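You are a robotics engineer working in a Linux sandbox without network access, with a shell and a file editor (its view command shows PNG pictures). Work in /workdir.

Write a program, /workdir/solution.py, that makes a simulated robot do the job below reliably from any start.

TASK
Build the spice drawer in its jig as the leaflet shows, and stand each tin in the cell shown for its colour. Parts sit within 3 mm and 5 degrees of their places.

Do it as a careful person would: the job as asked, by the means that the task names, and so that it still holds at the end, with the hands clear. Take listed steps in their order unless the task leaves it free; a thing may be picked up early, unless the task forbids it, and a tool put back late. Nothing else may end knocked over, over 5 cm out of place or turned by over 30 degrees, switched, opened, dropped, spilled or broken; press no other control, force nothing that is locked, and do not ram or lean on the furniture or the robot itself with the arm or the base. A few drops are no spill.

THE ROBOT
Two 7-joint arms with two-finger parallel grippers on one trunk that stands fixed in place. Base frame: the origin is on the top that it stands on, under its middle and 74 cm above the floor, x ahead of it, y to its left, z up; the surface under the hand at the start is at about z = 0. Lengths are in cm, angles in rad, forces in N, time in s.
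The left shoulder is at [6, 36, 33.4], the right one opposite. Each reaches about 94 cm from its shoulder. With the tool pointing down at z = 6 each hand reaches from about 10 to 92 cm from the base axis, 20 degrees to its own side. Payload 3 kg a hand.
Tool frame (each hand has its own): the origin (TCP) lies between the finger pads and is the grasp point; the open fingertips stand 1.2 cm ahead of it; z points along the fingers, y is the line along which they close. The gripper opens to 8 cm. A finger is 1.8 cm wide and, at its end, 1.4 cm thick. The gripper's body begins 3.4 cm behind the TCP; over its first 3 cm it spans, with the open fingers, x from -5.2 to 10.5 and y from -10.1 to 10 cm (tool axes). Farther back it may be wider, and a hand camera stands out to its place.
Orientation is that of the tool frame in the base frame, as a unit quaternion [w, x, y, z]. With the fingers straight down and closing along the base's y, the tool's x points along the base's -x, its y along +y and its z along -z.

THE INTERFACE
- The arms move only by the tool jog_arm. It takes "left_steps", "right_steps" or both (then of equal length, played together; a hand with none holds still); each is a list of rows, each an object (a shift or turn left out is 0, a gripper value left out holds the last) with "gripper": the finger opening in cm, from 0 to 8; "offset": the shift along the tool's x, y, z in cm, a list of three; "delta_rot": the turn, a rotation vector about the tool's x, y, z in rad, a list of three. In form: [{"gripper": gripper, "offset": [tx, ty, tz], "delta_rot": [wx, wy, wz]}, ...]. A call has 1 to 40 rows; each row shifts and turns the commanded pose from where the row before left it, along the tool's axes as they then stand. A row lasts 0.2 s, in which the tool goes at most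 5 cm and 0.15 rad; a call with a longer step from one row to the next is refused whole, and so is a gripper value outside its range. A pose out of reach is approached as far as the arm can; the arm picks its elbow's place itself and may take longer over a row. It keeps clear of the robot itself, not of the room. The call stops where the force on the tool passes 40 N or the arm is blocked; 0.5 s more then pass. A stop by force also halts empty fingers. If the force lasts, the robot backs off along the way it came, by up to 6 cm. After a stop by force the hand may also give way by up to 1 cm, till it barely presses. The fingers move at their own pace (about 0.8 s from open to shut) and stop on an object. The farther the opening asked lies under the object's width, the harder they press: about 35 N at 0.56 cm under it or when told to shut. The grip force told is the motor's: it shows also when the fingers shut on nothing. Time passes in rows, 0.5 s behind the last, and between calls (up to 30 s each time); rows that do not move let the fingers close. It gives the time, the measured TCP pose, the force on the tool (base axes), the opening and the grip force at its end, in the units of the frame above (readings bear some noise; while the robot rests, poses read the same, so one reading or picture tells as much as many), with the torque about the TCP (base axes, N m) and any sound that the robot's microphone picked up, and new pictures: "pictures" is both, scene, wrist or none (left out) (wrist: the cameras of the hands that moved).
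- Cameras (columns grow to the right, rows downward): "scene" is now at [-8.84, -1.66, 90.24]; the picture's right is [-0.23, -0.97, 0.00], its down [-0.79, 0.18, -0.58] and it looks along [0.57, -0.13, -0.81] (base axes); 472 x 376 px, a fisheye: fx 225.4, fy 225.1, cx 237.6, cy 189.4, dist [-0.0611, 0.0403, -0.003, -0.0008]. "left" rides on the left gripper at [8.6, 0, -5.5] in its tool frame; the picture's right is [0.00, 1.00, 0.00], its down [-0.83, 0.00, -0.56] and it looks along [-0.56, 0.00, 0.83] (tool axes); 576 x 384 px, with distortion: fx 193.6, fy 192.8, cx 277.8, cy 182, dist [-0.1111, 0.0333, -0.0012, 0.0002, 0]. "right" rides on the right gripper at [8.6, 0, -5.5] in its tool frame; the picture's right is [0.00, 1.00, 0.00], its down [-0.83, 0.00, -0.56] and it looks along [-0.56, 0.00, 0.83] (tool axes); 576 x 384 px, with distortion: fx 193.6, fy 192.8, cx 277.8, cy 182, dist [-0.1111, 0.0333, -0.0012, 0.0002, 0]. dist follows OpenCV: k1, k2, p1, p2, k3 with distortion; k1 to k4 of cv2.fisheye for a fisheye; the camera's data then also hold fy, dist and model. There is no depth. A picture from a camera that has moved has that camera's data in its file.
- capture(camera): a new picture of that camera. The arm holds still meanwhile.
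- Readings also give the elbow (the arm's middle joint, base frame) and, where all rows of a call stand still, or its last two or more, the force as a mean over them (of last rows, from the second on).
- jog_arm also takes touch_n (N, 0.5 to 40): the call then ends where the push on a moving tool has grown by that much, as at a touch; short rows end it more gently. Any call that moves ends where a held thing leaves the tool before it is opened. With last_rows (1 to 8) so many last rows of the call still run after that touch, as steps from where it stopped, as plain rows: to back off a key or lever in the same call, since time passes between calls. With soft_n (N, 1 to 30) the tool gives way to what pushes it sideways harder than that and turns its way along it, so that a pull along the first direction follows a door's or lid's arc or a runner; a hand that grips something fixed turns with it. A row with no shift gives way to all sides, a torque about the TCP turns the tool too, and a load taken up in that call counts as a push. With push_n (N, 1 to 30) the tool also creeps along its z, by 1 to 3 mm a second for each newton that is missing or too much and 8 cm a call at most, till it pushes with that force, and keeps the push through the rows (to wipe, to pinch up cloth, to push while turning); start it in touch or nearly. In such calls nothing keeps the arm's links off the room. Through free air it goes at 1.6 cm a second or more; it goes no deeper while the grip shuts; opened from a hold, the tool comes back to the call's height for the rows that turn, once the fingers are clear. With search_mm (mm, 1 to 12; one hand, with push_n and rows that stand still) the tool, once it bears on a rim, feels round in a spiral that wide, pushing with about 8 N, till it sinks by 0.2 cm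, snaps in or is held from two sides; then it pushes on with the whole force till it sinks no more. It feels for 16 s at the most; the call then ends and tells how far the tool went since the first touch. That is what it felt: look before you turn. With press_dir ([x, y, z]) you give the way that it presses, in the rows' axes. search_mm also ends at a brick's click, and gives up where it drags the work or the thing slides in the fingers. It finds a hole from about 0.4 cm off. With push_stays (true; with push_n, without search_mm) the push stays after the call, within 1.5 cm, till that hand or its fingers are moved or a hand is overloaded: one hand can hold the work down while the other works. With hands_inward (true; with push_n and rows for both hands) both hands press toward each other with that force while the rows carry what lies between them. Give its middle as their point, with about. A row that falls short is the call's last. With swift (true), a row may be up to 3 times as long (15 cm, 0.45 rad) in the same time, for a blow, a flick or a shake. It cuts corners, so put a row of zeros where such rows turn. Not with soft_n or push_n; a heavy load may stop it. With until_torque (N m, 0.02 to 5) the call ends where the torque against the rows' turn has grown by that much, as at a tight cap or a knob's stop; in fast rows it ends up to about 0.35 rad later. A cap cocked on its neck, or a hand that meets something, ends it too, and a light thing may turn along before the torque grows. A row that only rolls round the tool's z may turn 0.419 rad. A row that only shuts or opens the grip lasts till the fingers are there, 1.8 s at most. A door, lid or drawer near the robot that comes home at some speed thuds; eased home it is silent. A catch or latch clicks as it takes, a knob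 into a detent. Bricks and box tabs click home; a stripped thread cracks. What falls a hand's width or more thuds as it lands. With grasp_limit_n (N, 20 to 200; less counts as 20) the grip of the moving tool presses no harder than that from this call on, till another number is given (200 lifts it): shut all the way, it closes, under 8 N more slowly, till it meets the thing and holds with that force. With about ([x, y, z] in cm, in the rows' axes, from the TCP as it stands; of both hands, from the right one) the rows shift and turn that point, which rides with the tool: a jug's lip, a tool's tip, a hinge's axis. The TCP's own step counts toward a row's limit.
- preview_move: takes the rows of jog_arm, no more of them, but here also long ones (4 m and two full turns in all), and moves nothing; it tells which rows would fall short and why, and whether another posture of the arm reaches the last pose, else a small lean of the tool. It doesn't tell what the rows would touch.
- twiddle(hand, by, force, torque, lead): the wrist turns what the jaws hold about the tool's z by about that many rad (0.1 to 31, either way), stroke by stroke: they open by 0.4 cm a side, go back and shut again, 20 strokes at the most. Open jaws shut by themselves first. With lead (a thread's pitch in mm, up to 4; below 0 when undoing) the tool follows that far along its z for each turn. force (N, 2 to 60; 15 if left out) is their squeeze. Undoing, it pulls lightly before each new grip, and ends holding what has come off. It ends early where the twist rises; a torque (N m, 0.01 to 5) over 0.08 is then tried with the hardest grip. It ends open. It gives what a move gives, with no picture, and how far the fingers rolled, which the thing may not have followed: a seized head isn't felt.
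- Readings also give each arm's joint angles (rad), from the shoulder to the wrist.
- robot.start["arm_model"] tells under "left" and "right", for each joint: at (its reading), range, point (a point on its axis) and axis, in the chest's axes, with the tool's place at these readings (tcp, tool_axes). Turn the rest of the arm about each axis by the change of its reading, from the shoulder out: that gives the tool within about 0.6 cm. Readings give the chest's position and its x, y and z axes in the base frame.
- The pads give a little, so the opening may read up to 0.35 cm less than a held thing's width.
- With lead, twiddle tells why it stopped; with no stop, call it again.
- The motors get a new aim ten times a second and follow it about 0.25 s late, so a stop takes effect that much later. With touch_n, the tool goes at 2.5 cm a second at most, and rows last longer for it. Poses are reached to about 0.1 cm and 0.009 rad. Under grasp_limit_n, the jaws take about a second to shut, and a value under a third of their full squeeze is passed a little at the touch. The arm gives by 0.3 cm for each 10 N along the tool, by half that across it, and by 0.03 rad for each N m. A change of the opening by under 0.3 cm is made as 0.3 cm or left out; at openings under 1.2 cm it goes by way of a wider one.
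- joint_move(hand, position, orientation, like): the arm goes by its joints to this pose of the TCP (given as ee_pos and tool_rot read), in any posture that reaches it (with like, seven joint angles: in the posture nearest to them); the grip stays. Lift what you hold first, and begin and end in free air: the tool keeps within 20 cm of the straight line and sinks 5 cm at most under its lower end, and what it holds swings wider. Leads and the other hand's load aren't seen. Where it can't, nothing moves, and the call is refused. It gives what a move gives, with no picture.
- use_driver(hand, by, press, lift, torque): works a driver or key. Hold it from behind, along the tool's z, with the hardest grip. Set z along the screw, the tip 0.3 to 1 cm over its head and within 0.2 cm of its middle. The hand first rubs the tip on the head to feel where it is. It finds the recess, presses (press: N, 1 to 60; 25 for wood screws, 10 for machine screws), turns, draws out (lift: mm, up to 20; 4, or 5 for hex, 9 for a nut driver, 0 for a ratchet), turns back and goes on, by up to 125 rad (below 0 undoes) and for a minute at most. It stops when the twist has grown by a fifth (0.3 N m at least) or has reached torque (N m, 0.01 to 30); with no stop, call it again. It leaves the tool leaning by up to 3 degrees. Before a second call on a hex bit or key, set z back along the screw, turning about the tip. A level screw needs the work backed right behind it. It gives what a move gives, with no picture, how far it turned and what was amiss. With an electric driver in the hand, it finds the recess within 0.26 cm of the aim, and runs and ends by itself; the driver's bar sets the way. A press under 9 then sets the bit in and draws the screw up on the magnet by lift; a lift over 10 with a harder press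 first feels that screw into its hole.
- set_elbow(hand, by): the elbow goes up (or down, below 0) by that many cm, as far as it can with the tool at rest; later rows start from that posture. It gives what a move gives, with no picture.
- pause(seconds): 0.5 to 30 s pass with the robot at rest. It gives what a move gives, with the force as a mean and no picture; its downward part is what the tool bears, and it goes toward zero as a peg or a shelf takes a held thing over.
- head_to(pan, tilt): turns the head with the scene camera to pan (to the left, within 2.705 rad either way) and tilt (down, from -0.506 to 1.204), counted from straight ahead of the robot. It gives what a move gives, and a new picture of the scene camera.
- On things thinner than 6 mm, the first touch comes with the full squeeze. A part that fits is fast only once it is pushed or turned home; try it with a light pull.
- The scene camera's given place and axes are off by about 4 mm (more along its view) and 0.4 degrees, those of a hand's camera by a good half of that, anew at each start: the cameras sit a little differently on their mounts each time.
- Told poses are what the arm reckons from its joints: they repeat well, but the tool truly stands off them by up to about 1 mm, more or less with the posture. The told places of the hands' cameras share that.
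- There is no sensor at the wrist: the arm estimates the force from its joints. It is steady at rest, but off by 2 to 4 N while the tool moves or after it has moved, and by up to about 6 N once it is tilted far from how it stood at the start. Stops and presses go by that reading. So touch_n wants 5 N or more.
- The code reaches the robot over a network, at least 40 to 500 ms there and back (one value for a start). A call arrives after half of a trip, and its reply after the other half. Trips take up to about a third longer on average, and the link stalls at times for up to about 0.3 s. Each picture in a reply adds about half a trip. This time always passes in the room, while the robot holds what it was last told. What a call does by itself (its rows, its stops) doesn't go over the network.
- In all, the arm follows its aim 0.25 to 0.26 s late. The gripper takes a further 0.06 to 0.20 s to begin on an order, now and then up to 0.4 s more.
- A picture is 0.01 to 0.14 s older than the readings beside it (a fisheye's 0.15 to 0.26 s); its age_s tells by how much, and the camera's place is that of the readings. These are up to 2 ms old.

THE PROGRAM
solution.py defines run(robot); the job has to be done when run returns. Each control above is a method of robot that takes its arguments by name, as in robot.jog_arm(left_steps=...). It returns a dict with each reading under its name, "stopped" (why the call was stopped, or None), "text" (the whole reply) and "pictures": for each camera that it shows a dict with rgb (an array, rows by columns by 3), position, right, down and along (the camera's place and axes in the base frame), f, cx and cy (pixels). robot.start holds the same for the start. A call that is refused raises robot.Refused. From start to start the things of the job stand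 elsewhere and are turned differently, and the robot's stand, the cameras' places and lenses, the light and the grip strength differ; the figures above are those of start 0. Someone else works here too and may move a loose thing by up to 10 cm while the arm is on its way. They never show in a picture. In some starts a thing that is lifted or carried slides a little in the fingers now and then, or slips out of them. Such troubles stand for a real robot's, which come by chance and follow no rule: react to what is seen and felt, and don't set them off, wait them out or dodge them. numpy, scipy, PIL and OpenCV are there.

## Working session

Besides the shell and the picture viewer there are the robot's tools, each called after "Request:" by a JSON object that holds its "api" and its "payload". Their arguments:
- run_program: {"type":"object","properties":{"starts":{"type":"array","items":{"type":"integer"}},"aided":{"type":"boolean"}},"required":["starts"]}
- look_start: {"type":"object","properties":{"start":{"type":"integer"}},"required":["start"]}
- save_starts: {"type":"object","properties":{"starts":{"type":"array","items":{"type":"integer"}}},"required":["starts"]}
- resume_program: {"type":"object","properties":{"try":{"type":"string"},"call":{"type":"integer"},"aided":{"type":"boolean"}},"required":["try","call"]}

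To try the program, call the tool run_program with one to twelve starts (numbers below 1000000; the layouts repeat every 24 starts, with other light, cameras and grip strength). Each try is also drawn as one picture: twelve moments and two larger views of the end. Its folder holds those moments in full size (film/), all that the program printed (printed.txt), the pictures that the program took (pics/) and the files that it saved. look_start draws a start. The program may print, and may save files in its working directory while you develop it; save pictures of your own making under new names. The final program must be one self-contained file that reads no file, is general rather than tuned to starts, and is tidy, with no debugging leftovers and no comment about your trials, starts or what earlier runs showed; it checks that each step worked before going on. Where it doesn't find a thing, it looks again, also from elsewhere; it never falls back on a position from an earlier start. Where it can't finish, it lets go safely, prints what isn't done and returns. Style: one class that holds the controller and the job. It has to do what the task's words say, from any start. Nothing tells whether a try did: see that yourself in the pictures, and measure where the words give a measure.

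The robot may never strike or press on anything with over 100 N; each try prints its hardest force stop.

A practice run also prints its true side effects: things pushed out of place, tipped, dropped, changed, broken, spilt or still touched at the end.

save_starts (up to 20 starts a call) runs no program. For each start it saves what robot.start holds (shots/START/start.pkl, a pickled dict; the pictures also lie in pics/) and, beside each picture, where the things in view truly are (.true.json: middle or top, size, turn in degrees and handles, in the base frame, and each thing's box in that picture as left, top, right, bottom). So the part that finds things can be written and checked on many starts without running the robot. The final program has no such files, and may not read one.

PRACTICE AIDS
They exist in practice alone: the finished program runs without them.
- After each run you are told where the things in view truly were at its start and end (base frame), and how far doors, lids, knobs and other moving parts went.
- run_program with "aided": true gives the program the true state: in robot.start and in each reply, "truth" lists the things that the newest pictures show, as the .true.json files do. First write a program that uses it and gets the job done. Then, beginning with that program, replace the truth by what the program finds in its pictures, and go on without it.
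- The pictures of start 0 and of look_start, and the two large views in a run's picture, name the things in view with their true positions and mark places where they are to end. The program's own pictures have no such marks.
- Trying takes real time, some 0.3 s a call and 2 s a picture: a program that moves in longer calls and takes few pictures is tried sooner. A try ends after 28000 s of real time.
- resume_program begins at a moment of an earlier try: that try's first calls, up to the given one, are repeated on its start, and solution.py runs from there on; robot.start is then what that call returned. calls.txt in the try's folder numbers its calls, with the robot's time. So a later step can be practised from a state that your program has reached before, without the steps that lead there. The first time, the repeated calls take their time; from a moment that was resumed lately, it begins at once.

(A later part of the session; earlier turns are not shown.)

```bash
cd /workdir && cat src/f_fallen.py src/f_grips.py
```

```text
# ---------------------------------------------------------------- finding a thing that has fallen

CHART_STEP, CHART_HALF = 0.15, 27
LIKELY, SURE = 0.3, 0.56


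def shades(colours):
    """Colours as two ratios and a brightness, scaled to about what tells them apart."""
    r, g, b = np.moveaxis(np.log(colours + 6), -1, 0)
    return np.stack([(r - g) / 0.025, (g - b) / 0.03, (r + g + b) / 1.2], -1)


def make_chart(view, centre):
    """A view as cast on the table: for each ray its shade, the known body that it meets (or -1), and how high up."""
    eye, steps = eye_of(view), span(CHART_HALF, CHART_STEP)
    middle = eye + (centre - eye) * eye[2] / (eye[2] - centre[2])
    points, size = grid(middle[0] + steps, middle[1] + steps, [0]), (len(steps), len(steps))
    pixels, depths = project(view, points), np.array([meets(body, eye, points) for body in view.screens])
    tops = np.where(in_picture(view, pixels), eye[2] * (1 - depths.min(0).clip(0, 1)), eye[2])
    return Record(eye=eye, corner=points[0, :2], tops=maximum_filter(tops.reshape(size), 3),
                  bodies=np.where(depths.min(0) < 1, depths.argmin(0), -1).reshape(size),
                  shades=shades(sample(cv2.GaussianBlur(view.rgb, (0, 0), 0.7), pixels)).reshape(*size, 3))


def shades_of(bodies, charts):
    return np.concatenate([c.shades[~maximum_filter(~np.isin(c.bodies, bodies), 3) & (c.tops < 15)] for c in charts])


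def density(known, asked):
    """How common each asked shade is among the known ones."""
    bins = [np.round(s + (40, 40, 0)).astype(int).clip(0, (99, 99, 15)) for s in (known, asked)]
    counts = np.zeros((100, 100, 16))
    np.add.at(counts, tuple(bins[0].T), 1 / len(known))
    return gaussian_filter(counts, 1.0)[tuple(np.moveaxis(bins[1], -1, 0))]


def weigh_charts(charts, own, alike):
    """Note for each ray how much its shade speaks for a thing with these shades rather than for the known scene.

    Known bodies that look alike, and patches too broad for the thing, don't speak for it."""
    bodies, open_, seen = (np.array([part(c) for c in charts]) for part in
                           (lambda c: c.bodies, lambda c: c.tops < 15, lambda c: c.shades))
    like, odds, fitting = np.isin(bodies, alike), -np.ones(bodies.shape), density(own, seen) + 1e-6
    for caution in (0.5, 2, 3):
        usual = caution * density(seen[open_ & ~like & (gaussian_filter(odds, (0, 2, 2)) < 0.2)], seen)
        odds = (fitting - usual) / (fitting + usual)
        like |= np.isin(bodies, [k for k in np.unique(bodies[open_])
                                 if k >= 0 and np.mean(odds[open_ & (bodies == k)] > 0) > 0.3])
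    odds = np.where(maximum_filter(like, (1, 5, 5)), odds.clip(None, 0.05), odds)
    odds -= (gaussian_filter(np.where(open_, odds, -1), (0, 25, 25)) + 0.3).clip(0) * 1.5 * (odds > 0) * odds
    for chart, part in zip(charts, np.float32(odds)):
        chart.odds = part


def lattice(count):
    """Points spread evenly over a square about zero, no two in line."""
    k = np.arange(count) + 0.5
    return np.c_[k / count, k * 0.618 % 1] - 0.5


def board_skin(board):
    """Patches of a board's surface about its middle, in opposite pairs: midpoint, way to either patch, area."""
    length, count = 2 * board.half, int(board.half) + 10
    (u, v), (s, t) = lattice(2 * count).T, lattice(count).T
    mids = np.r_[np.c_[u * length, 0 * u, v * board.height], np.c_[s * length, t * board.thick, 0 * s]]
    ways = np.repeat([(0, board.thick / 2, 0), (0, 0, board.height / 2)], (2 * count, count), 0)
    return mids, ways, np.repeat([board.height / 2, board.thick], (2 * count, count)) * length / count


def tin_skin():
    parts = []
    for radius, low, high, count in ((TIN_RADIUS, 0, 4.8, 40), (CAP_RADIUS, 4.8, TIN_TOP, 20)):
        u, v = (lattice(count) + 0.5).T
        parts.append((np.outer(low + u * (high - low), (0, 0, 1)), ring(radius, 0, np.pi * v),
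                      np.full(count, np.pi * radius * (high - low) / count)))
    u, v = (lattice(24) + 0.5).T
    half = np.where(TIN_RADIUS * np.sqrt(u) < CAP_RADIUS, TIN_TOP, 4.8) / 2
    parts.append((ring(TIN_RADIUS * np.sqrt(u), half, 2 * np.pi * v), np.outer(half, (0, 0, 1)),
                  np.full(24, np.pi * TIN_RADIUS ** 2 / 24)))
    mids, ways, areas = map(np.concatenate, zip(*parts))
    return mids - (0, 0, TIN_TOP / 2), ways, areas


def cover_scores(charts, skin, places, turns):
    """For each pose of a thing how much of the rays that it would cover speaks for it, less what speaks against."""
    mids, ways, areas = (np.float32(part) for part in skin)
    turns = np.float32(turns.as_matrix().transpose(1, 0, 2))
    mids, ways = turns @ mids.T + np.float32(places.T[..., None]), turns @ ways.T
    areas, scores = areas / np.linalg.norm(skin[1], axis=1).astype(np.float32), 0
    for chart in charts:
        eye = np.float32(chart.eye)[:, None, None]
        facing = ((eye - mids) * ways).sum(0)
        points = mids + np.sign(facing) * ways
        gain = eye[2] / (eye[2] - points[2].clip(None, 14))
        i, j = ((eye[:2] + (points[:2] - eye[:2]) * gain - np.float32(chart.corner)[:, None, None]) / CHART_STEP
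                + 0.5).astype(np.int32).clip(0, len(chart.tops) - 1)
        shown = chart.odds[i, j] * (points[2] > chart.tops[i, j] - 0.3)
        scores += (shown * np.abs(facing) * gain ** 3) @ areas / chart.eye[2]
    return scores / len(charts)


def make_solids(frames, centre, step=0.2):
    """A test of whether points lie in one of these bodies or under the table, or too high for a thing at rest."""
    axes = [centre[0] + span(26, step), centre[1] + span(26, step), np.arange(-0.3, 14.6, step)]
    points = grid(*axes)
    full = (points[:, 2] < 0) | (points[:, 2] > 14.3)
    for frame in frames:
        local = carry(inverse(world(frame)), points)
        near = np.flatnonzero(within(local, bounds(frame.shape.blocks.transpose(0, 2, 1).reshape(-1, 3))[None]))
        full[near] |= within(local[near], frame.shape.blocks)
    full = full.reshape([len(axis) for axis in axes])
    return lambda p: full[tuple(np.moveaxis(((p - points[0]) / step + 0.5).astype(int).clip(0, np.array(full.shape) - 1), -1, 0))]


def climb(merit, places, turns, size, rounds=((3000, 1.0), (1200, 0.7), (500, 0.4), (200, 0.2), (100, 0.1))):
    """Improve the best of many poses by ever smaller random steps. Gives them, the best first."""
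    random = np.random.default_rng(0)
    merits = np.concatenate([merit(places[k:k + 2000], turns[k:k + 2000]) for k in range(0, len(places), 2000)])
    for count, step in rounds:
        best = np.argsort(-merits)[:count * 10]
        cells = np.unique(places[best] // 4, axis=0, return_inverse=True)[1].ravel()
        crowded = np.concatenate([np.flatnonzero(cells == cell)[count // 6:] for cell in np.unique(cells)])
        best = np.delete(best, crowded)[:count]
        places, turns, merits = places[best], turns[best], merits[best]
        for _ in range(round(16 / step ** 0.7)):
            shift, turn = random.normal(0, step, (2, *places.shape)) * (random.random((2, *places.shape)) < 0.5)
            new_places, new_turns = places + turns.apply(shift * size[0]), turns * Rotation.from_rotvec(turn * size[1])
            new_merits = merit(new_places, new_turns)
            better = new_merits > merits
            places, merits = np.where(better[:, None], new_places, places), np.maximum(merits, new_merits)
            turns = Rotation.from_quat(np.where(better[:, None], new_turns.as_quat(), turns.as_quat()))
    return [pose(places[k], turns[k].as_rotvec()) for k in np.argsort(-merits)]


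def likely_poses(charts, skin, solid, lost, swing, count=150000):
    """Distinct poses of a thing's middle that suit the charts, sought about the one in which it was lost; and the
    measure by which they are judged."""
    random, half = np.random.default_rng(0), (np.abs(skin[0]) + np.abs(skin[1])).max(0)
    core = np.r_[skin[0] + 0.6 * skin[1], skin[0] - 0.6 * skin[1]][::3]

    def merit(places, turns, weight=0.12):
        clashes = solid(core @ turns.as_matrix().transpose(0, 2, 1) + places[:, None]).mean(1)
        return cover_scores(charts, skin, places, turns) * np.exp(-weight * places[:, 2]) - clashes * skin[2].sum()

    places = np.c_[random.laplace(lost[:2, 3], 4, (count, 2)), random.uniform(0.5, 9, count)]
    angles = random.laplace((yaw_of(lost), 0, 0), (swing, 1.5 / half[0], 1.5), (count, 3))
    steps, found = np.array([0.5 + half / 10, 1 / np.maximum(half[[1, 2, 0]], half[[2, 0, 1]])]), []
    for T in climb(merit, places, Rotation.from_euler('ZYX', angles), steps):
        if all(apart(T, other)[0] > 0.6 or abs(T[:3, 2] @ other[:3, 2]) < 0.97 for other in found):
            found.append(T)
    return found, lambda T: merit(T[None, :3, 3], Rotation.from_matrix(T[None, :3, :3]), 0)[0] / skin[2].sum()


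def middle_of(thing):
    return pose((0, 0, thing.height / 2))


def match_tin(views, tin, T):
    """The pose of a tin whose middle lies about as T, with its cap to the side at which the edges show best."""
    tried = []
    for turn in (0, np.pi):
        middle = make_frame(T @ pose(turn=(turn, 0, 0)), play=make_play((0.3, 0.3, 0.3, 0.15, 0.15, 0)))
        for reach in (4, 2):
            for view in views:
                view.bodies = [facing(view, make_frame(inverse(middle_of(tin)), middle), FALLEN_TIN)]
            fit(views, [middle.play], (reach, reach))
        tried.append((edge_merit(views), world(middle)))
    return max(tried, key=lambda entry: entry[0])


def match_board(views, board, T):
    """The pose of a board whose middle lies about as T, the way round in which its ends and notches show best."""
    middle, tried = make_frame(T, play=make_play((0, 0.3, 0.3, 0.2, 0.03, 0.03))), []
    whole, ends = (make_frame(inverse(middle_of(board)), middle, shape=s) for s in (board.shape, crosswise(board.shape)))
    for view in views:
        view.bodies = [whole]
    fit(views, [middle.play])
    rebase(middle, (0.2, 0.2, 0.2, 0.05, 0.02, 0.02))
    for view in views:
        view.bodies = [ends]
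    for middle.local in [middle.local @ pose(turn=turn) for turn in np.pi * np.eye(4, 3)]:
        shown = search(views, ends, grid(span(2, 0.1), [0], [0], [0], [0], [0]), 1.0, middle)
        tried.append((shown - 2.5 * apart(middle.local, board.lost)[1], middle.local))
    middle.local = max(tried, key=lambda entry: entry[0])[1]
    for view in views:
        view.bodies = [whole]
    fit(views, [middle.play])
    return edge_merit(views), world(middle)


def best_match(views, thing, centre, wooden):
    """The likeliest pose of a lost thing around a place, and how sure it is: sure enough from SURE on."""
    charts, screens = [make_chart(view, centre) for view in views], views[0].screens
    if thing.shape is TIN:
        own = np.concatenate([shades(thing.colours) * (k, k, 1) + (0, 0, d) for k in (0.85, 1, 1.15) for d in (-1, 0, 1)])
        alike, skin, swing, match = [], tin_skin(), 3.0, match_tin
    else:
        alike = [k for k, body in enumerate(screens) if any(body is wood for wood in wooden)]
        own = shades_of(alike, charts)
        if len(own) < 3000:
            own = np.r_[own, shades_of(alike, [make_chart(view, world(wooden[0])[:3, 3]) for view in views])]
        skin, swing, match = board_skin(thing), 0.4, match_board
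    if len(own) < 100:
        return thing.lost, 0.0
    weigh_charts(charts, own, alike)
    guesses, cover = likely_poses(charts, skin, make_solids(screens, centre), pose(centre, (0, 0, yaw_of(thing.lost))), swing)
    tried = [match(views, thing, T) for T in guesses[:6]]
    jolts = np.random.default_rng(0).normal(0, (0.3, 0.3, 0.3, 0.25, 0.1 * swing, 0.02), (6, 6))
    for jolt in jolts:
        best = max(tried, key=lambda entry: entry[0] + cover(entry[1]))[1]
        tried.append(match(views, thing, best @ pose(jolt[:3], jolt[3:])))
    edges, T = max(tried, key=lambda entry: entry[0] + cover(entry[1]))
    return T @ inverse(middle_of(thing)), edges + min(cover(T), 0.1)


# ---------------------------------------------------------------- ways to hold things

def cap_hold(lean):
    """A way to take a tin by its cap, to stand it up, with the fingers leaning so far off its axis: the tool's pose on
    the tin, its pose over a spot as it sets the tin down, and the width between the fingers."""
    local = downward((0, 0, 5.4 + 1.2 * np.cos(lean) + 0.9 * np.sin(abs(lean))), 0, lean)
    return Record(local=local, rest=local, width=2 * CAP_RADIUS, stands=True, passes=False)


def body_hold(local, pitch, width, passes=False, short=0.6):
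    """The same for a way to take a lying tin with the fingertips, that far short of its axis: to pass it to the other
    hand if that has room at its cap, else to lay it down elsewhere."""
    back = pose((0, 0, -short))
    return Record(local=local @ back, rest=downward((0, 0, TIN_RADIUS), 0, pitch) @ back, width=width, stands=False,
                  passes=passes)


def side_hold(side, pitch, z, passes=False):
    return body_hold(downward((0, 0, z), 0, pitch + side * np.pi / 2), pitch, 2 * TIN_RADIUS, passes)


CAP_HOLDS = [cap_hold(lean) for lean in (0, -0.3, 0.3, -0.55, 0.55, -0.8, 0.8, -1.05, -1.25)]
PASS_HOLDS = [side_hold(1, *hold, True) for hold in ((0, 2.8), (0, 1.5), (0.3, 3), (0.3, 1.5), (-0.3, 1.5))]
LAY_HOLDS = [side_hold(side, pitch, z) for pitch, z, side in product((0, -0.35, 0.3, -0.7), (3, 1.5), (-1, 1))]
LAY_HOLDS += [body_hold(pose((0, 0, TIN_TOP / 2), (side * np.pi / 2, 0, 0)), 0, TIN_TOP, short=short)
              for short, side in product((0.6, 1.4, 2.1), (1, -1))]


def raised(T, by):
    """A tool pose moved up as steeply as it can be without moving along the line on which the fingers close."""
    up = np.eye(3)[2] - T[2, 1] * T[:3, 1]
    return shifted(T, by * up / np.linalg.norm(up))


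def grips_about(hand, axis, local, cloud, opening, gap, most):
    """The poses, turned about an axis, in which the hand has room and no more than that strain; the easiest first."""
    cloud, room = cloud[np.linalg.norm(cloud - axis[:3, 3], axis=1) < 36], hand_room(opening)
    grips = [axis @ pose(turn=(0, 0, turn)) @ local for turn in np.arange(36) * np.pi / 18]
    grips = [T for T in grips if abs(T[2, 1]) < 0.3 and T[2, 2] < -0.3 and strain(hand, T) < most]
    grips.sort(key=lambda T: strain(hand, T) + abs(T[2, 1]) + T[2, 2])
    return (T for T in grips if all(clearance(cloud, room, raised(T, up)) > gap for up in (0, 2, 5, 10)))


def end_hold(board):
    """The pose on a board of the hand that takes it by its end, to turn it upright."""
    return downward((board.half - 1.4, 0, board.height / 2), np.pi, np.pi / 2)


def board_holds(board):
    """Ways to take a board from each of its four sides: the tool's pose on it before and after the closing fingers
    have twisted it straight, its width, their opening, and how much can go wrong."""
    for side in range(4):
        width, extent = (board.height, board.thick) if side % 2 else (board.thick, board.height)
        depths = (extent + 0.6, extent - 0.08, extent - 0.25) if side % 2 else (1.8, 1.3, 0.8)
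        for twist, pitch, (rank, depth), slack in product(span(0.45 if side % 2 else 0.9, 0.15), (0, 0.2, -0.3, -0.6),
                                                          enumerate(depths), (1.4, 0.7)):
            pinched = min(depth, extent)
            seat = middle_of(board) @ pose(turn=(side * np.pi / 2, 0, 0)) @ pose((0, 0, (extent - pinched) / 2))
            tool = downward((0, 0, pinched / 2 - depth + 1.2 * np.cos(pitch) + 0.9 * np.sin(abs(pitch))), 0, pitch)
            yield Record(before=seat @ pose(turn=(twist, 0, 0)) @ tool, after=seat @ tool, width=width, from_top=not side,
                         opening=width / np.cos(twist) + (2 * depth - pinched) * np.tan(abs(twist)) + slack,
                         risk=(side > 0) + abs(twist) + 2 * twist ** 2 + abs(pitch) + 0.3 * rank + 0.6 / slack)


def board_grips(hand, board, T, cloud):
    """The grips in which the hand has room for a board that lies as T, the surest first. The fingertips may just
    touch down. A grip that isn't from the board's top leaves room for the other hand at its end."""
    options = []
    for twin, hold in product(board.twins, board_holds(board)):
        grip = T @ twin @ hold.before
        if grip[2, 2] < -0.6 and abs(grip[2, 1]) < 0.6:
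            for along in span(board.half - 1.8, 1.2):
                moved = shifted(grip, along * (T @ twin)[:3, 0])
                options.append((hold.risk + abs(along) / 8, strain(hand, moved), moved, hold, along))
    cloud, own = cloud[np.linalg.norm(cloud - T[:3, 3], axis=1) < 45], carry(T, surface(board.shape.blocks, 0.7))
    other_hand = surface(np.array([[(2, 20), (-10.5, 10.5), (-10.5, 10.5)]]), 2) + (board.half, 0, board.height / 2)
    for _, strained, grip, hold, along in sorted(options, key=lambda option: option[0] + option[1]):
        room, after = hand_room(hold.opening), shifted(hold.after, (along, 0, 0))
        if (strained < 1.15 and all(clearance(cloud, room, raised(grip, up)) > 0.1 for up in (0.2, 1.5, 4, 9))
                and clearance(cloud, room[:3], grip) > 0.25 and gap_to(own, room, grip) > 0.05
                and (hold.from_top or gap_to(other_hand, room, after) > 0.7)):
            yield Record(pose=grip, held=inverse(after), width=hold.width, opening=hold.opening)


def strokes(T, cloud):
    """The strokes by which fingers on top of a tin that lies as T can draw it aside, each with the pose that the tin
    gets; the most freeing first. Along its axis it slides with the fingers, across it rolls half as far."""
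    def clashes(S):
        x, y, z = carry(inverse(S), cloud).T
        return np.sum((np.hypot(x, y) < np.where(z < 4.8, TIN_RADIUS, CAP_RADIUS) - 0.3) & (z > 0.2) & (z < TIN_TOP - 0.2))

    axis, walls, found = T[:3, 2] * (1, 1, 0), cKDTree(cloud[cloud[:, 2] > T[2, 3]]), []
    for along, across in product((-5, -2.5, 0, 2.5, 5), (-2.5, 0, 2.5)):
        slide, roll = along * axis, across * np.cross((0, 0, 1), axis)
        way = [shifted(T, (slide + roll) * part) for part in (0.3, 0.6, 1)]
        if (along or across) and max(map(clashes, way)) <= clashes(T) and way[-1][0, 3] > 2:
            found.append((walls.query(carry(way[-1], TIN_SURFACE))[0].mean(), slide + 2 * roll, way[-1]))
    return [(stroke, S) for _, stroke, S in sorted(found, key=lambda entry: -entry[0])]


def presses(hands, T, stroke, cloud):
    """The hands and poses in which shut fingers have room to press on top of a tin that lies as T, for that stroke."""
    top = carry(T, (0, 0, 2.4)) + (0, 0, TIN_RADIUS - 0.2) - 0.1 * stroke
    for pitch, hand in product((0, -0.35, 0.35, -0.7), hands):
        local = downward((0, 0, 1.2 * np.cos(pitch) + 0.9 * np.sin(abs(pitch))), 0, pitch)
        for first in islice(grips_about(hand, pose(top), local, cloud, 0, 0.15, 0.9), 12):
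            if all(clearance(cloud, hand_room(0), shifted(first, stroke * part)) > 0.15 for part in (0.3, 0.6, 1)):
                yield hand, first
```

```bash
cd /workdir && cat src/g_job.py
```

```text
# ---------------------------------------------------------------- the job

SEATED = (0.04, 0.04, 0.02, 0.004, 0.001, 0.002)
RACKED = (0.3, 0.1, 0.03, 0.02, 0, 0.003)
HELD = (0.12, 0.01, 0.1, 0.001, 0.002, 0.001)
NUDGES = [(0, 0), (0, 0), (0.08, 0), (-0.08, 0), (0, 0.08), (0, -0.08)]
ROOMY, TIGHT = Record(slack=1.8, gap=0.5), Record(slack=0.8, gap=0.1)
HANDOVER = downward((40, 5, 27), 1.9, np.pi / 2)
LOOKOUTS = [(0, 0), (-6, 5), (0, -20), (0, 20), (-18, 0), (14, 0), (-14, -30), (10, -38)]
MOST_STEPS = 20


class Job:
    """The controller and the job. A step that goes wrong raises RuntimeError, and leaves noted what is where."""

    def __init__(self, robot):
        self.robot, self.now = robot, robot.start
        self.left, self.right = self.hands = [make_hand(robot.start, name) for name in ('left', 'right')]
        self.jig, self.page, self.discs, self.fixtures = None, None, None, []
        self.boards = make_boards()
        self.tins = [make_tin(f'tin for cell {k + 1}', cell) for k, cell in enumerate(CELLS)]

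    # ------------------------------------------------------------ what is where

    def tool(self, hand):
        w, *axis = self.now[hand.name + '_tool_rot']
        return pose(self.now[hand.name + '_ee_pos'], Rotation.from_quat([*axis, w]).as_rotvec())

    def width(self, hand):
        return self.now[hand.name + '_width']

    def holder(self, thing):
        return next((hand for hand in self.hands if hand.load is thing), None)

    def pose_of(self, thing):
        hand = self.holder(thing)
        return self.tool(hand) @ relative(thing.frame) if hand else world(thing.frame)

    def put(self, thing, frame, hand=None):
        """Note where a thing is now: in the room, or in that hand."""
        if self.holder(thing):
            self.holder(thing).load = None
        if hand:
            hand.load = thing
        thing.frame = frame

    def lose(self, thing, why):
        thing.lost, thing.done, thing.astray = self.pose_of(thing), False, True
        self.put(thing, None)
        raise RuntimeError(f'the {thing.name} {why}')

    def scenery(self, *spared):
        """The frames of all that is known to stand about."""
        spared += (self.left.load, self.right.load)
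        frames = [thing.frame for thing in self.boards + self.tins if not any(thing is other for other in spared)]
        return [frame for frame in [self.jig, self.page, *self.fixtures, *frames] if frame]

    def built(self):
        return [self.jig] + [board.frame for board in self.boards if board.done]

    def obstacles(self, *spared, spacing=1.5):
        """Points on the robot's trunk and on the scenery; the leaflet gets a wider berth."""
        clouds = [surface(np.reshape(MAST, (-1, 3, 2))), column((0, 0, 0), (-4, 0, 40), 4)]
        clouds += [column((6, y, 0), (6, y, 33), 7) for y in (-36, 36)]
        for frame in self.scenery(*spared):
            blocks = frame.shape.blocks + np.multiply((-0.6, 0.6), spacing * (frame is self.page))
            clouds.append(carry(world(frame), TIN_SURFACE if frame.shape is TIN else surface(blocks, spacing)))
        return np.concatenate(clouds)

    def room(self, hand):
        """The boxes that a hand and its load fill."""
        room = hand_room(self.width(hand))
        if hand.load:
            corners = grid(*bounds(surface(hand.load.shape.blocks, 99)))
            room = np.r_[room, [bounds(carry(relative(hand.load.frame), corners))]]
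        return room

    # ------------------------------------------------------------ moving

    def jog(self, hand, rows, **options):
        """Play the rows as far as the arm reaches. Tells whether nothing stopped it."""
        hand.parked = False
        for first in range(0, len(rows), 40):
            self.now = self.robot.jog_arm(**{hand.name + '_steps': rows[first:first + 40]}, **options)
            for each in self.hands:
                if each.load and (self.width(each) < 0.3 or each is hand and 'left the tool' in str(self.now['stopped'])):
                    self.lose(each.load, 'has slipped out of the fingers')
            if self.now['stopped'] or 'out of reach' in self.now['text']:
                break
        return not self.now['stopped']

    def move(self, hand, *poses, step=4.5, **options):
        return self.jog(hand, rows_through([self.tool(hand), *poses], step), **options)

    def slide(self, hand, by, step=2.0, **options):
        return self.move(hand, shifted(self.tool(hand), by), step=step, **options)

    def to_height(self, hand, z, step=2.0, **options):
        return self.slide(hand, (0, 0, z - self.tool(hand)[2, 3]), step, **options)

    def grip(self, hand, opening):
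        self.jog(hand, [{'gripper': float(min(opening, 8))}])
        return self.width(hand)

    def release(self, hand, opening, lift=5):
        self.grip(hand, opening)
        self.move(hand, raised(self.tool(hand), lift), step=1.5)

    def can_follow(self, hand, poses, slack):
        """Whether the arm reaches the last of these poses, misses no more than a few high ones by that slack, and
        stays off the leaflet."""
        poses = [self.tool(hand)] + poses[::-(len(poses) // 41 + 1)][::-1]
        if self.page:
            gaps = [gap_to(carry(T, [WRIST]), PAGE.blocks, world(self.page)) for T in poses]
            if min(gaps) < min(FOREARM_BERTH, gaps[0] - 0.5):
                return False
        try:
            text = self.robot.preview_move(**{hand.name + '_steps': rows_through(poses, 400, 7)})['text']
        except self.robot.Refused:
            return False
        miss = re.search(r'fall short: row ([\d, ]+).*?short by ([\d.]+) cm', text)
        if miss and float(miss[2]) < slack:
            rows = [int(row) for row in miss[1].split(',')]
            return len(rows) < 2.5 * slack and all(poses[row][2, 3] > 13 for row in rows) and rows[-1] < len(poses) - 2
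        return 'fall short' not in text

    def other(self, hand):
        return self.right if hand is self.left else self.left

    def leads(self, hand, room, cloud):
        """How a way may begin: at once; from an awkward pose by going back the way that the hand came; and where the
        hand cannot rise, by levelling it or by a step outward."""
        tool = self.tool(hand)
        yield []
        if strain(hand, tool) > 0.4:
            back = list(takewhile(lambda T: clearance(cloud, room, T) > 0.1, hand.trail[::-1]))
            yield from (back[:len(back) * k // 3] for k in (1, 2) if len(back) > 5)
        if tool[2, 3] < 14 and not self.can_follow(hand, [shifted(tool, (0, 0, z)) for z in (3, 6, 9)], 1):
            stop = polar(hand, tool)
            steps = [from_polar(hand, *stop + by) for by in ((0, 0, 1, 0, 0, -stop[5]), (3, 0, 4, 0, 0, 0))]
            yield from ([T] for T in steps if clearance(cloud, room, T) > 0.1)

    def way_to(self, hand, goal, height=CRUISE, tries=12, then=(), slack=1.2):
        """A clear way to the goal that the arm can follow, and from which it can go on to more poses. Or None."""
        room, cloud, other = self.room(hand), self.obstacles(), self.other(hand)
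        if other.load:
            cloud = np.r_[cloud, carry(self.tool(other), surface(self.room(other)))]
        for lead in self.leads(hand, room, cloud):
            for way in islice(ways(hand, lead[-1] if lead else self.tool(hand), goal, room, cloud, height), tries):
                if self.can_follow(hand, [*lead, *way, *then], slack):
                    return lead + way
        return None

    def make_room_for(self, hand):
        other = self.other(hand)
        if self.jig and not other.parked and not other.load:
            self.park(other)

    def follow(self, hand, way):
        """Follow a way. Where the arm falls short of a pose on it, go on with the next ones."""
        if not way:
            raise RuntimeError(f'the {hand.name} hand finds no way')
        hand.trail, rest = [], way
        while rest:
            if not self.move(hand, *rest):
                raise RuntimeError(f'the {hand.name} arm was stopped on its way')
            misses = np.array([apart(self.tool(hand), T) for T in rest]) / (0.3, 0.02)
            arrived = misses[-1].max() < 1 or len(rest) == 1
            rest = [] if arrived else rest[misses.sum(1).argmin() + 2:] or rest[-1:]
        hand.trail = way
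        if misses[-1].max() > 1.8:
            raise RuntimeError(f'the {hand.name} hand does not get to its goal')

    def travel(self, hand, goal, height=CRUISE):
        self.make_room_for(hand)
        self.follow(hand, self.way_to(hand, goal, height))

    def park(self, hand):
        """Move a hand out to its own side. An arm that has wound itself up is unwound by its joints, high up."""
        if hand.parked:
            return
        goal, height = downward((30, 62 * hand.side, 35), 0.5 * hand.side), CRUISE if self.page else 33
        if way := self.way_to(hand, goal, height) or self.way_to(hand, goal, height, slack=8):
            self.follow(hand, way)
        else:
            self.move(hand, *next(ways(hand, self.tool(hand), goal, self.room(hand), self.obstacles(), 35), []))
            if self.tool(hand)[2, 3] < 25:
                raise RuntimeError(f'the {hand.name} hand cannot get away')
            turn = np.roll(Rotation.from_matrix(goal[:3, :3]).as_quat(), 1)
            self.now = self.robot.joint_move(hand=hand.name, position=goal[:3, 3].tolist(), orientation=turn.tolist(),
                                             like=hand.posture)
        hand.parked = not self.now['stopped']

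    def approach(self, hand, thing, grip, opening):
        """Bring the open hand over a grip that wasn't tried on the thing yet. Tells whether it got there."""
        if any(each is hand and np.all(np.less(apart(grip, T), (0.5, 0.1))) for each, T in thing.tried):
            return False
        thing.tried.append((hand, grip))
        self.make_room_for(hand)
        way = self.way_to(hand, raised(grip, 5), tries=2, then=[grip])
        if way:
            self.grip(hand, opening)
            self.follow(hand, way)
        return bool(way)

    def clasp(self, hand, thing, grip, width, before=None):
        """Feel down into a grip and shut the fingers. If they don't find the thing there, back off; it is lost."""
        opening, start = self.width(hand), self.tool(hand)
        before = raised(grip, 2.3) if before is None else before
        if self.move(hand, before, step=0.5, touch_n=10):
            self.move(hand, grip, step=0.5, touch_n=10)
        if apart(self.tool(hand), grip)[0] < 0.4 and abs(self.grip(hand, 0) - width) < 0.35:
            if apart(self.tool(hand), grip)[0] < 0.7:
                return
        self.grip(hand, opening)
        self.move(hand, shifted(self.tool(hand), (before - grip)[:3, 3]), start, step=1)
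        if self.holder(thing):
            raise RuntimeError(f'the {hand.name} hand does not get hold of the {thing.name}')
        self.lose(thing, 'is not between the fingers')

    def take(self, hand, thing, grip, width, held, before=None):
        """Clasp a thing that is to sit in the hand like that, and note how it does."""
        self.clasp(hand, thing, grip, width, before)
        short = (inverse(self.tool(hand)) @ grip)[:3, 3] * (1, 0, 1)
        self.put(thing, make_frame(shifted(held, short), shape=thing.shape), hand)

    # ------------------------------------------------------------ looking

    def look(self, hand, error=ARM_JITTER):
        picture = self.robot.capture(camera=hand.name)['pictures'][hand.name]
        tool = make_frame(told_pose(picture) @ inverse(hand.told), play=make_play(error),
                          shape=gripper_shape(max(self.width(hand), 0.1)))
        return make_view(picture, make_frame(hand.mount.local, tool, hand.mount.play), tool)

    def look_from(self, hand, goal, height=CRUISE):
        self.travel(hand, goal, height)
        return self.look(hand, ARM_ERROR)

    def look_around(self, point):
        """Views down on a place from four sides, by the hand that gets there more easily."""
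        def goals(hand):
            radius, bearing = polar(hand, pose(point))[:2]
            radius = radius.clip(29, 62)
            return [from_polar(hand, radius + out, bearing + across / radius, 21, -across / 40, pitch)
                    for out, across, pitch in ((1.8, -11, -0.1), (1.8, 4, -0.1), (11, 11, -0.6), (11, -4, -0.6))]

        hand = min(self.hands, key=lambda h: sum(strain(h, T) for T in goals(h)) + 0.3 * h.parked
                   + abs(polar(h, pose(point))[0] - 45) / 20)
        self.make_room_for(hand)
        self.grip(hand, 0)
        views = []
        for goal in goals(hand):
            options = (self.way_to(hand, shifted(goal, by), 21, 3) for by in ((0, 0, 0), (-3, 0, 7), (-9, 0, 2)))
            if way := next(filter(None, options), None):
                self.follow(hand, way)
                views.append(self.look(hand, ARM_ERROR))
        return views

    def stage(self, views, bodies, tin_shape=TIN):
        """Have the views match these bodies; the rest of the scenery only hides them."""
        screens = [frame for frame in self.scenery() if not any(frame is body for body in bodies)]
        for view in views:
            view.bodies = [facing(view, body, tin_shape) if body.shape is TIN else body for body in bodies]
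            view.screens = screens + ([view.tool] if view.tool else [])

    def at_jig(self, x, y, z, yaw=0.0, pitch=0.0):
        return downward((*carry(world(self.jig), (x, y, 0))[:2], z), yaw_of(world(self.jig)) + yaw, pitch)

    def match_around(self, thing, point):
        """The likeliest pose of a lost thing around a point on the table, and how sure it is."""
        views, front = self.look_around((*point, 0)), make_frame(pose(), self.jig, shape=FRONT)
        if len(views) < 2:
            return thing.lost, 0.0
        self.stage(views, [])
        for view in views:
            view.screens = [front, make_frame(pose(), shape=TRUNK)] + view.screens
        return best_match(views, thing, np.r_[point, 3], [front] + [board.frame for board in self.boards if board.frame])

    def locate(self, thing):
        """Look for a lost thing where it was lost, and then farther off."""
        for offset in LOOKOUTS:
            point = thing.lost[:2, 3] + offset
            T, merit = self.match_around(thing, point)
            middle = (T @ middle_of(thing))[:2, 3]
            if merit > LIKELY and np.linalg.norm(middle - point) > (9 if merit > SURE else 3):
                closer = self.match_around(thing, middle)
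                T, merit = closer if closer[1] > min(SURE, merit - 0.1) else (T, merit)
            if merit > SURE:
                return self.put(thing, make_frame(tidied(T) if thing.shape is TIN else T, shape=thing.shape))
        thing.steps += MOST_STEPS // 2
        raise RuntimeError(f'the {thing.name} is not found')

    # ------------------------------------------------------------ the survey

    def overview(self, aside):
        """Views of the whole table: by the head, with both arms out of its way, and by the hands from high up."""
        self.park(self.right)
        self.park(self.left)
        picture = self.robot.capture(camera='scene')['pictures']['scene']
        views = [make_view(picture, make_frame(told_pose(picture), play=make_play((0.4, 0.4, 0.5, 0.005, 0.005, 0.005))))]
        for hand, places in ((self.right, [(38, -48), (56, -42), (54, -12), (33, -15)]), (self.left, [(33, 10)])):
            self.park(self.other(hand))
            self.grip(hand, 0)
            views += [self.look_from(hand, downward((x - abs(aside) / 3, y + aside, 33), 0, -0.44), 33) for x, y in places]
        return views

    def find_jig(self, views):
        jig = make_frame(pose((30, 5, 0)), play=make_play((1, 1, 0, 0, 0, 0.05)), shape=DRAWER)
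        views = [views[0], *views[-2:]]
        self.jig, self.page, self.fixtures = None, None, []
        for board in self.boards:
            board.frame = None
        self.stage(views, [jig])
        search(views, jig, grid(span(14, 0.6), span(35, 0.6), [0], [0], [0], span(0.18, 0.06)), 1.6)
        search(views[1:], jig, grid(span(2, 0.25), span(2, 0.25), [0], [0], [0], span(0.06, 0.02)))
        fit(views[1:], [jig.play])
        if found_share(jig) < 0.45:
            raise RuntimeError('the jig is not found')
        rebase(jig)
        self.jig, self.fixtures = jig, [make_frame(pose(), jig, shape=shape) for shape in (RACK, FITTINGS)]
        for board in self.boards:
            self.rack(board, board.racked[0, 3])

    def find_leaflet(self, views):
        foot = make_frame(world(self.jig) @ pose((25, 0, 0)), play=make_play((1, 1, 0, 0, 0, 0.05)))
        self.page = make_frame(pose(turn=(0, PAGE_LEAN, 0)), foot, make_play((0, 0, 0.3, 0, 0.02, 0)), PAGE)
        self.stage(views, [self.page])
        search(views, self.page, grid(span(6, 0.5), span(6, 0.5), [0], [0], [0], span(0.15, 0.025)), 2, foot)
        fit(views, [foot.play, self.page.play], (8, 6, 4, 3, 2))
        if found_share(self.page) < 0.4:
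            raise RuntimeError('the leaflet is not found')

    def read_leaflet(self, views):
        foot = self.page.parent
        close = self.look_from(self.left, downward(carry(world(foot), (-6, -11, 15)), yaw_of(world(foot)), 0.26))
        self.stage(views + [close], [self.page])
        fit(views + [close], [foot.play, self.page.play])
        self.discs = disc_colours(close, self.page)

    def calibrate(self, views):
        """Find how the cameras sit on their mounts from how the drawer looks from several sides."""
        close = []
        for hand, places in ((self.right, [(10, -14, 14, 0.3), (9, -6, 14, 1.57), (12, -8, 20, 0.9, -0.17)]),
                             (self.left, [(10, -14, 14), (9, -2, 14, 0.87), (14, 0, 22, 0, -0.17), (9, 6, 14, -1.57)])):
            self.grip(hand, 8)
            goals = [self.at_jig(*place) for place in places]
            close += [self.look_from(hand, goal) for goal in goals if strain(hand, goal) < 0.9]
        wrists = views[1:] + close
        self.stage(views + close, [self.jig])
        for view in close:
            rebase(self.jig)
            supposed = self.jig.local
            search([view], self.jig, grid(span(0.7, 0.1), span(0.7, 0.1), span(0.4, 0.1), [0], [0], [0]), 1.0)
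            view.tool.play.off[:3] = (supposed - self.jig.local)[:3, 3] @ view.tool.local[:3, :3]
            self.jig.local = supposed
        mounts = [self.left.mount, self.right.mount]
        fit(wrists, [frame.play for frame in [self.jig] + mounts + [view.tool for view in wrists]], (4, 3, 3, 2))
        if found_share(self.jig) < 0.5:
            raise RuntimeError('the drawer does not look as it should')
        fit(views[:1], [views[0].camera.play])
        rebase(self.jig, (0.15, 0.15, 0.07, 0.002, 0.002, 0.004))
        for hand in self.hands:
            hand.mount = make_frame(relative(hand.mount), play=make_play((0.08, 0.04, 0.04, 0.0015, 0.0015, 0.0015)))

    def find_tins(self, views):
        """Find the tins, and tell by their colours which is which."""
        self.stage(views, [])
        feet, scores = tin_map(views, np.arange(-6, 76, 0.4), np.arange(-68, 40, 0.4))
        for frame, taken in ((self.jig, [(-4, 22, -19, 19, -1, 1), (-8, 23, 19, 46, -1, 1)]),
                             (self.page.parent, [(-1, 18, -22, 22, -1, 1)]),
                             (make_frame(pose()), [(-9, 8, -7, 7, -1, 1)] + mirrored((-9, 13, 27, 45, -1, 1)))):
            scores[within(carry(inverse(world(frame)), feet), np.reshape(taken, (-1, 3, 2)))] = 0
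        guesses = peaks(feet, scores, len(self.tins) + 2)
        frames = [make_frame(pose(foot), play=make_play((0.5, 0.5, 0, 0, 0, 0)), shape=TIN) for foot, _ in guesses]
        self.stage(views[1:], frames)
        fit(views[1:], [frame.play for frame in frames])
        merits = [score + found_share(*[v.bodies[k] for v in views[1:]]) / 2 for k, (_, score) in enumerate(guesses)]
        frames = [frames[k] for k in np.argsort(merits)[::-1][:len(self.tins)] if merits[k] > 0.55]
        if len(frames) < len(self.tins):
            raise RuntimeError('not all tins are found')
        self.stage(views, frames)
        seen, shown = tints([[tin_colour(view, frame) for frame in frames] for view in views]), tints([self.discs])
        if np.isnan(seen).any():
            raise RuntimeError('not all tins show their colour')
        for tin, choice in zip(self.tins, linear_sum_assignment(((shown[:, None] - seen) ** 2).sum(-1))[1]):
            tin.frame = frames[choice]
            for view in views[1:]:
                note_colours(view, tin)

    def survey(self, aside):
        views = self.overview(aside)
        self.find_jig(views)
        self.find_leaflet(views)
        self.calibrate(views)
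        self.read_leaflet(views)
        self.find_tins(views)
```

```bash
cd /workdir && cat src/h_boards.py
```

```text
    # ------------------------------------------------------------ boards: from the rack into the drawer

    def rack(self, board, x):
        """Suppose the board to stand upright in its lane, that far along."""
        self.put(board, make_frame(pose((x, *board.racked[1:3, 3])), self.jig, make_play(RACKED), board.shape))
        board.astray = False

    def grip_pose(self, board, along, pitch=0.0):
        T = self.pose_of(board)
        return downward(carry(T, (along, 0, board.height - 0.6)), yaw_of(T), pitch)

    def sight_racked(self, board, along, pitch=0.0):
        """Hover over a board in the rack and see where it stands. Gives the pose to grip it in."""
        hand = self.left
        self.grip(hand, board.thick + 1.4)
        self.travel(hand, shifted(self.grip_pose(board, along, pitch), (0, 0, 4.5)), 14)
        view, x = self.look(hand), relative(board.frame)[0, 3]
        for reach in (1.5, 10):
            self.rack(board, x)
            self.stage([view], [board.frame])
            search([view], board.frame, grid([0], span(0.25, 0.05), [0], [0], [0], [0]), 1.0)
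            view.bodies = [make_frame(pose(), board.frame, shape=crosswise(board.shape))]
            search([view], view.bodies[0], grid(span(reach, 0.05), [0], [0], [0], [0], [0]), 1.0, board.frame, reach / 3)
            view.bodies = [board.frame]
            fit([view], [board.frame.play])
            if found_share(board.frame) > 0.45:
                return self.grip_pose(board, along, pitch)
        self.rack(board, x)
        return self.lose(board, 'is not in its lane')

    def draw_out(self, board):
        """Slide a board that stands too near the shoulder along its lane till the upright hand reaches it."""
        hand, along = self.left, min(board.half - 1.4, 6.5)
        lane = world(board.frame)[:3, 0]
        start = carry(world(board.frame), (board.grip, 0, 0))
        by = next(d for d in np.arange(0, 60, 0.5) if np.linalg.norm((start + d * lane)[:2] - hand.shoulder) > 31)
        if by < 0.6:
            return
        radius = polar(hand, self.grip_pose(board, along))[0]
        self.clasp(hand, board, self.sight_racked(board, along, -0.05 * max(32 - radius, 0)), board.thick)
        before = self.tool(hand)[:3, 3]
        slid = self.slide(hand, by * lane + (0, 0, 0.1), 0.5, touch_n=15)
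        board.frame.local = board.frame.local @ pose(((self.tool(hand)[:3, 3] - before) @ lane, 0, 0))
        self.release(hand, board.thick + 1.4, 4)
        if not slid:
            raise RuntimeError(f'the {board.name} sticks in its lane')

    def take_board(self, board):
        hand = self.left
        self.draw_out(board)
        self.clasp(hand, board, self.sight_racked(board, board.grip), board.thick)
        x, _, z = carry(inverse(self.tool(hand)), world(board.frame)[:3, 3])
        self.put(board, make_frame(pose((x, 0, z), (0, np.pi, 0)), play=make_play(HELD), shape=board.shape), hand)
        board.lane, board.astray = self.pose_of(board), True
        view = self.look(hand)
        self.sight_held(hand, [view], [])
        board.marks = top_marks(board, view)
        self.to_height(hand, 12, 1.5)

    def sight_held(self, hand, views, built):
        """Measure the thing in the hand and what is built in the same pictures."""
        held = hand.load.frame
        self.stage(views, built)
        for view in views:
            view.bodies.append(make_frame(held.local, view.tool, held.play, held.shape))
        fit(views, [frame.play for frame in [held, hand.mount] + built + [view.tool for view in views]], (5, 4, 3, 2))

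    def sits_level(self, board, view):
        """Whether the board is still level in the fingers. Notes how far it has slid down in them."""
        along, down, tilt = slip_of(board.marks, view)
        if abs(down - board.marks.slid) > 0.15:
            board.frame.local = shifted(board.frame.local, (0, 0, down - board.marks.slid))
            board.marks.slid = down
        return abs(along) < 0.22 and -0.25 < down < 0.65 and abs(tilt) < (0.035 if board.half > 10 else 0.135)

    def hosts(self, board):
        """The boards in the drawer that this one crosses."""
        return [host for host in self.boards if host.done and abs(host.seated[:3, 0] @ board.seated[:3, 0]) < 0.5]

    def slot_pose(self, board):
        """Where a board has to stand to meet the slots of those that it crosses."""
        nominal, crossings = world(self.jig) @ board.seated, []
        for host in self.hosts(board):
            point = np.array([carry(inverse(board.seated), host.seated[:3, 3])[0], 0, 3])
            moved = inverse(nominal) @ world(host.frame) @ inverse(host.seated) @ board.seated
            crossings.append((point[0], *(carry(moved, point) - point)[:2]))
        if len(crossings) < 2:
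            return nominal
        along, dx, dy = np.transpose(crossings)
        yaw, y = np.polyfit(along, dy, 1)
        return nominal @ pose((dx.mean(), y, 0), (0, 0, yaw))

    def over_slot(self, board, foot, nudge=(0, 0)):
        """The tool pose that holds the board's foot at that height, in line with its slots."""
        return self.slot_pose(board) @ pose((*nudge, foot - FLOOR)) @ inverse(relative(board.frame))

    def line_up(self, board, foot, nudge, views):
        """Bring the board's foot to that height, in line with its slots. Gives the shift that is still missing, or
        None where the board has moved in the fingers."""
        hand, ends = self.left, grid((-board.half, board.half), [0], [0])
        for tries in range(4):
            views = views + [self.look(hand)]
            if not self.sits_level(board, views[-1]):
                return None
            self.sight_held(hand, views, self.built())
            tool, goal = world(views[-1].tool), self.over_slot(board, foot, nudge)
            miss = carry(goal @ relative(board.frame), ends) - carry(tool @ relative(board.frame), ends)
            if tries == 3 or np.all(np.abs(miss) < (0.08, 0.08, 0.25)):
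                return miss.mean(0)
            above = shifted(goal, (0, 0, 0.7))
            self.jog(hand, rows_through([tool, above], 0.7) + rows_through([above, goal], 0.18))

    def enter(self, board, entry, nudge, views):
        """Line the board up over its slots and start it in them. Tells whether it went in level."""
        hand, miss = self.left, self.line_up(board, entry + 0.35, nudge, views)
        if miss is None:
            return False
        held = relative(board.frame)
        hover = shifted(self.tool(hand), miss * (0.6, 0.6, 1)) @ held
        way = [hover @ pose((x, 0, z), (0, pitch, 0)) @ inverse(held) for x, z, pitch in board.way_in]
        return self.move(hand, *way, step=0.13, touch_n=15) and self.sits_level(board, self.look(hand))

    def insert(self, board, nudge):
        """Lower the board through its slots as far as it goes freely. Tells whether it has entered them all."""
        hand, views = self.left, []
        hover = self.over_slot(board, board.entries[0][0] + 1.2, (board.entries[0][1], 0))
        if board.half > 12:
            self.travel(hand, hover @ pose((7, 0, 0)), 15)
            views = [self.look(hand)]
            self.move(hand, hover)
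        else:
            self.travel(hand, hover, 15)
        for k, (entry, shift) in enumerate(board.entries):
            if k and not self.to_height(hand, self.over_slot(board, entry + 0.35)[2, 3], 0.2, touch_n=12):
                return False
            if not self.enter(board, entry, np.add(nudge, (shift, 0)), views):
                return False
        end = self.over_slot(board, FLOOR + board.drop)[2, 3]
        self.to_height(hand, end, 0.2, touch_n=12)
        return self.tool(hand)[2, 3] < end + 0.6 or self.sits_level(board, self.look(hand))

    def press_home(self, board):
        """Press on a board with shut fingers, and feel whether its top is down where it belongs."""
        hand = self.left
        top = self.grip_pose(board, board.grip) @ pose((0, 0, -1.8))
        self.grip(hand, 0)
        if apart(self.tool(hand), top)[0] > 6 or apart(self.tool(hand), top)[1] > 0.1:
            self.travel(hand, shifted(top, (0, 0, 5)), 12)
        self.move(hand, shifted(top, (0, 0, 3)), shifted(top, (0, 0, 0.5)), step=0.4, touch_n=12)
        for force in (12, 28):
            touched = not self.to_height(hand, top[2, 3] - 0.3 - force / 20, 0.12, touch_n=force)
            seated = touched and -0.6 < self.tool(hand)[2, 3] - top[2, 3] < 0.25
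            if seated or not touched:
                break
        self.to_height(hand, 11)
        if not seated:
            self.lose(board, 'does not sit in its place')

    def seat(self, board):
        """Let go of a board that stands in its slots, and press it home."""
        held = self.holder(board)
        self.put(board, make_frame(board.seated, self.jig, make_play(SEATED), board.shape))
        if held:
            self.release(held, board.thick + 1.2, 11 - self.tool(held)[2, 3])
        self.press_home(board)
        board.done = True

    def mount_board(self, board):
        """Bring a board one step on: into its slots or, if it has gone astray, back to its lane."""
        if board.astray:
            return self.fetch_back(board)
        self.take_board(board)
        board.tries += 1
        if not self.insert(board, NUDGES[(board.tries - 1) % len(NUDGES)]):
            raise RuntimeError(f'the {board.name} does not go into its slots')
        return self.seat(board)

    # ------------------------------------------------------------ boards: back to the rack

    def pick_up(self, board):
        hand = self.left
        for grip in islice(board_grips(hand, board, world(board.frame), self.obstacles(board, spacing=0.7)), 40):
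            if self.approach(hand, board, grip.pose, grip.opening):
                self.take(hand, board, grip.pose, grip.width, grip.held)
                self.move(hand, raised(self.tool(hand), 4), step=0.4)
                return board.tried.clear()
        board.tried.clear()
        return self.lose(board, 'lies where no hand can take it')

    def pass_right(self, board):
        """Give the board's end to the right hand, which turns it upright."""
        left, right, held = self.left, self.right, relative(board.frame)
        roll = min((np.pi / 2, -np.pi / 2, np.pi), key=lambda roll: (
            HANDOVER @ pose(turn=(0, 0, roll)) @ inverse(held @ end_hold(board)))[2, 2])
        grip = HANDOVER @ pose(turn=(0, 0, roll))
        self.travel(left, grip @ inverse(held @ end_hold(board)), 27)
        self.grip(right, 6)
        self.travel(right, HANDOVER @ pose((0, 0, -7)), 27)
        right.rolled = True
        self.move(right, self.tool(right) @ pose(turn=(0, 0, roll / 2)), grip @ pose((0, 0, -7)))
        self.clasp(right, board, grip, board.thick, grip @ pose((0, 0, -4)))
        self.put(board, make_frame(inverse(end_hold(board)), shape=board.shape), right)
        self.release(left, self.width(left) + 2, 7)
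        self.unroll(right)

    def unroll(self, hand):
        """Turn a hand back about its fingers, after it was turned to take a board's end."""
        if hand.rolled:
            tool = self.tool(hand)
            roll = wrap(turn_of(inverse(HANDOVER) @ tool)[2] - 0.8) + 0.8
            self.move(hand, *[tool @ pose(turn=(0, 0, -roll * part)) for part in (0.5, 1)])
            hand.rolled = False

    def pass_left(self, board):
        """See how the right hand holds the board, and take it over by its top."""
        left, right = self.left, self.right
        self.grip(left, board.thick + 3)
        hover = shifted(self.grip_pose(board, min(board.grip, 0)), (0, 0, 5))
        views = [self.look_from(left, hover @ pose((0, y, z)), 27) for y, z in ((9, -2), (0, 0))]
        end = make_frame(self.pose_of(board) @ pose(end_hold(board)[:3, 3]), play=make_play((0.3, 0.2, 0.3, 0.02, 0.03, 0.01)))
        body = make_frame(pose(-end_hold(board)[:3, 3]), end, shape=board.shape)
        self.stage(views, [body])
        search(views, body, grid(span(0.6, 0.2), span(0.3, 0.15), span(0.9, 0.15), [0], span(0.2, 0.01) - 0.1, [0]), 1.3, end)
        fit(views, [end.play])
        board.frame.local = inverse(self.tool(right)) @ world(body)
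        local = downward((min(board.grip, 0), 0, board.height - 0.6))
        self.take(left, board, world(body) @ local, board.thick, inverse(local))
        self.grip(right, 6)
        self.move(right, self.tool(right) @ pose((0, 0, -7)), step=2)

    def put_back(self, board):
        """Stand the held board in its lane again, which levels it."""
        hand, lane = self.left, world(self.jig) @ board.racked if board.lane is None else board.lane
        self.make_room_for(hand)
        if self.tool(hand)[2, 3] < 14:
            self.to_height(hand, 14, 0.4)
        for along in (0, 3, 6):
            goal = lane @ pose((along, 0, 0)) @ inverse(relative(board.frame))
            if way := self.way_to(hand, shifted(goal, (0, 0, 6.5)), then=[goal]):
                break
        self.follow(hand, way)

        def lower(aside):
            over = shifted(goal, aside * lane[:3, 1])
            self.move(hand, shifted(over, (0, 0, self.tool(hand)[2, 3] - over[2, 3] + 0.6)), step=0.3)
            self.move(hand, shifted(over, (0, 0, -1)), step=0.2, touch_n=10)
            return self.tool(hand)[2, 3] - over[2, 3]

        heights = {}
        for aside in (0, 0.15, -0.15, 0.3, -0.3):
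            heights[aside] = lower(aside)
            if heights[aside] < max(0.5, max(heights.values()) - 0.8):
                break
            self.to_height(hand, goal[2, 3] + heights[aside] + 1.2, 0.4)
        else:
            if lower(min(heights, key=heights.get)) > max(heights.values()) - 0.8:
                raise RuntimeError(f'the {board.name} does not go into its lane')
        self.rack(board, (inverse(world(self.jig)) @ self.pose_of(board))[0, 3])
        self.release(hand, board.thick + 1.2)

    def fetch_back(self, board):
        """Bring a board back to its lane, unless it has fallen right into its slots."""
        if not self.holder(board):
            offs = [inverse(world(self.jig) @ board.seated) @ world(board.frame) @ twin for twin in board.twins]
            if any(np.abs(off[:3, 3]).max() < 0.6 and np.linalg.norm(turn_of(off)) < 0.2 for off in offs):
                return self.seat(board)
            self.pick_up(board)
        if self.left.load and relative(board.frame)[2, 2] > -0.75:
            self.pass_right(board)
        if self.right.load:
            self.pass_left(board)
        self.put_back(board)
        for host in self.hosts(board):
            self.press_home(host)
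```

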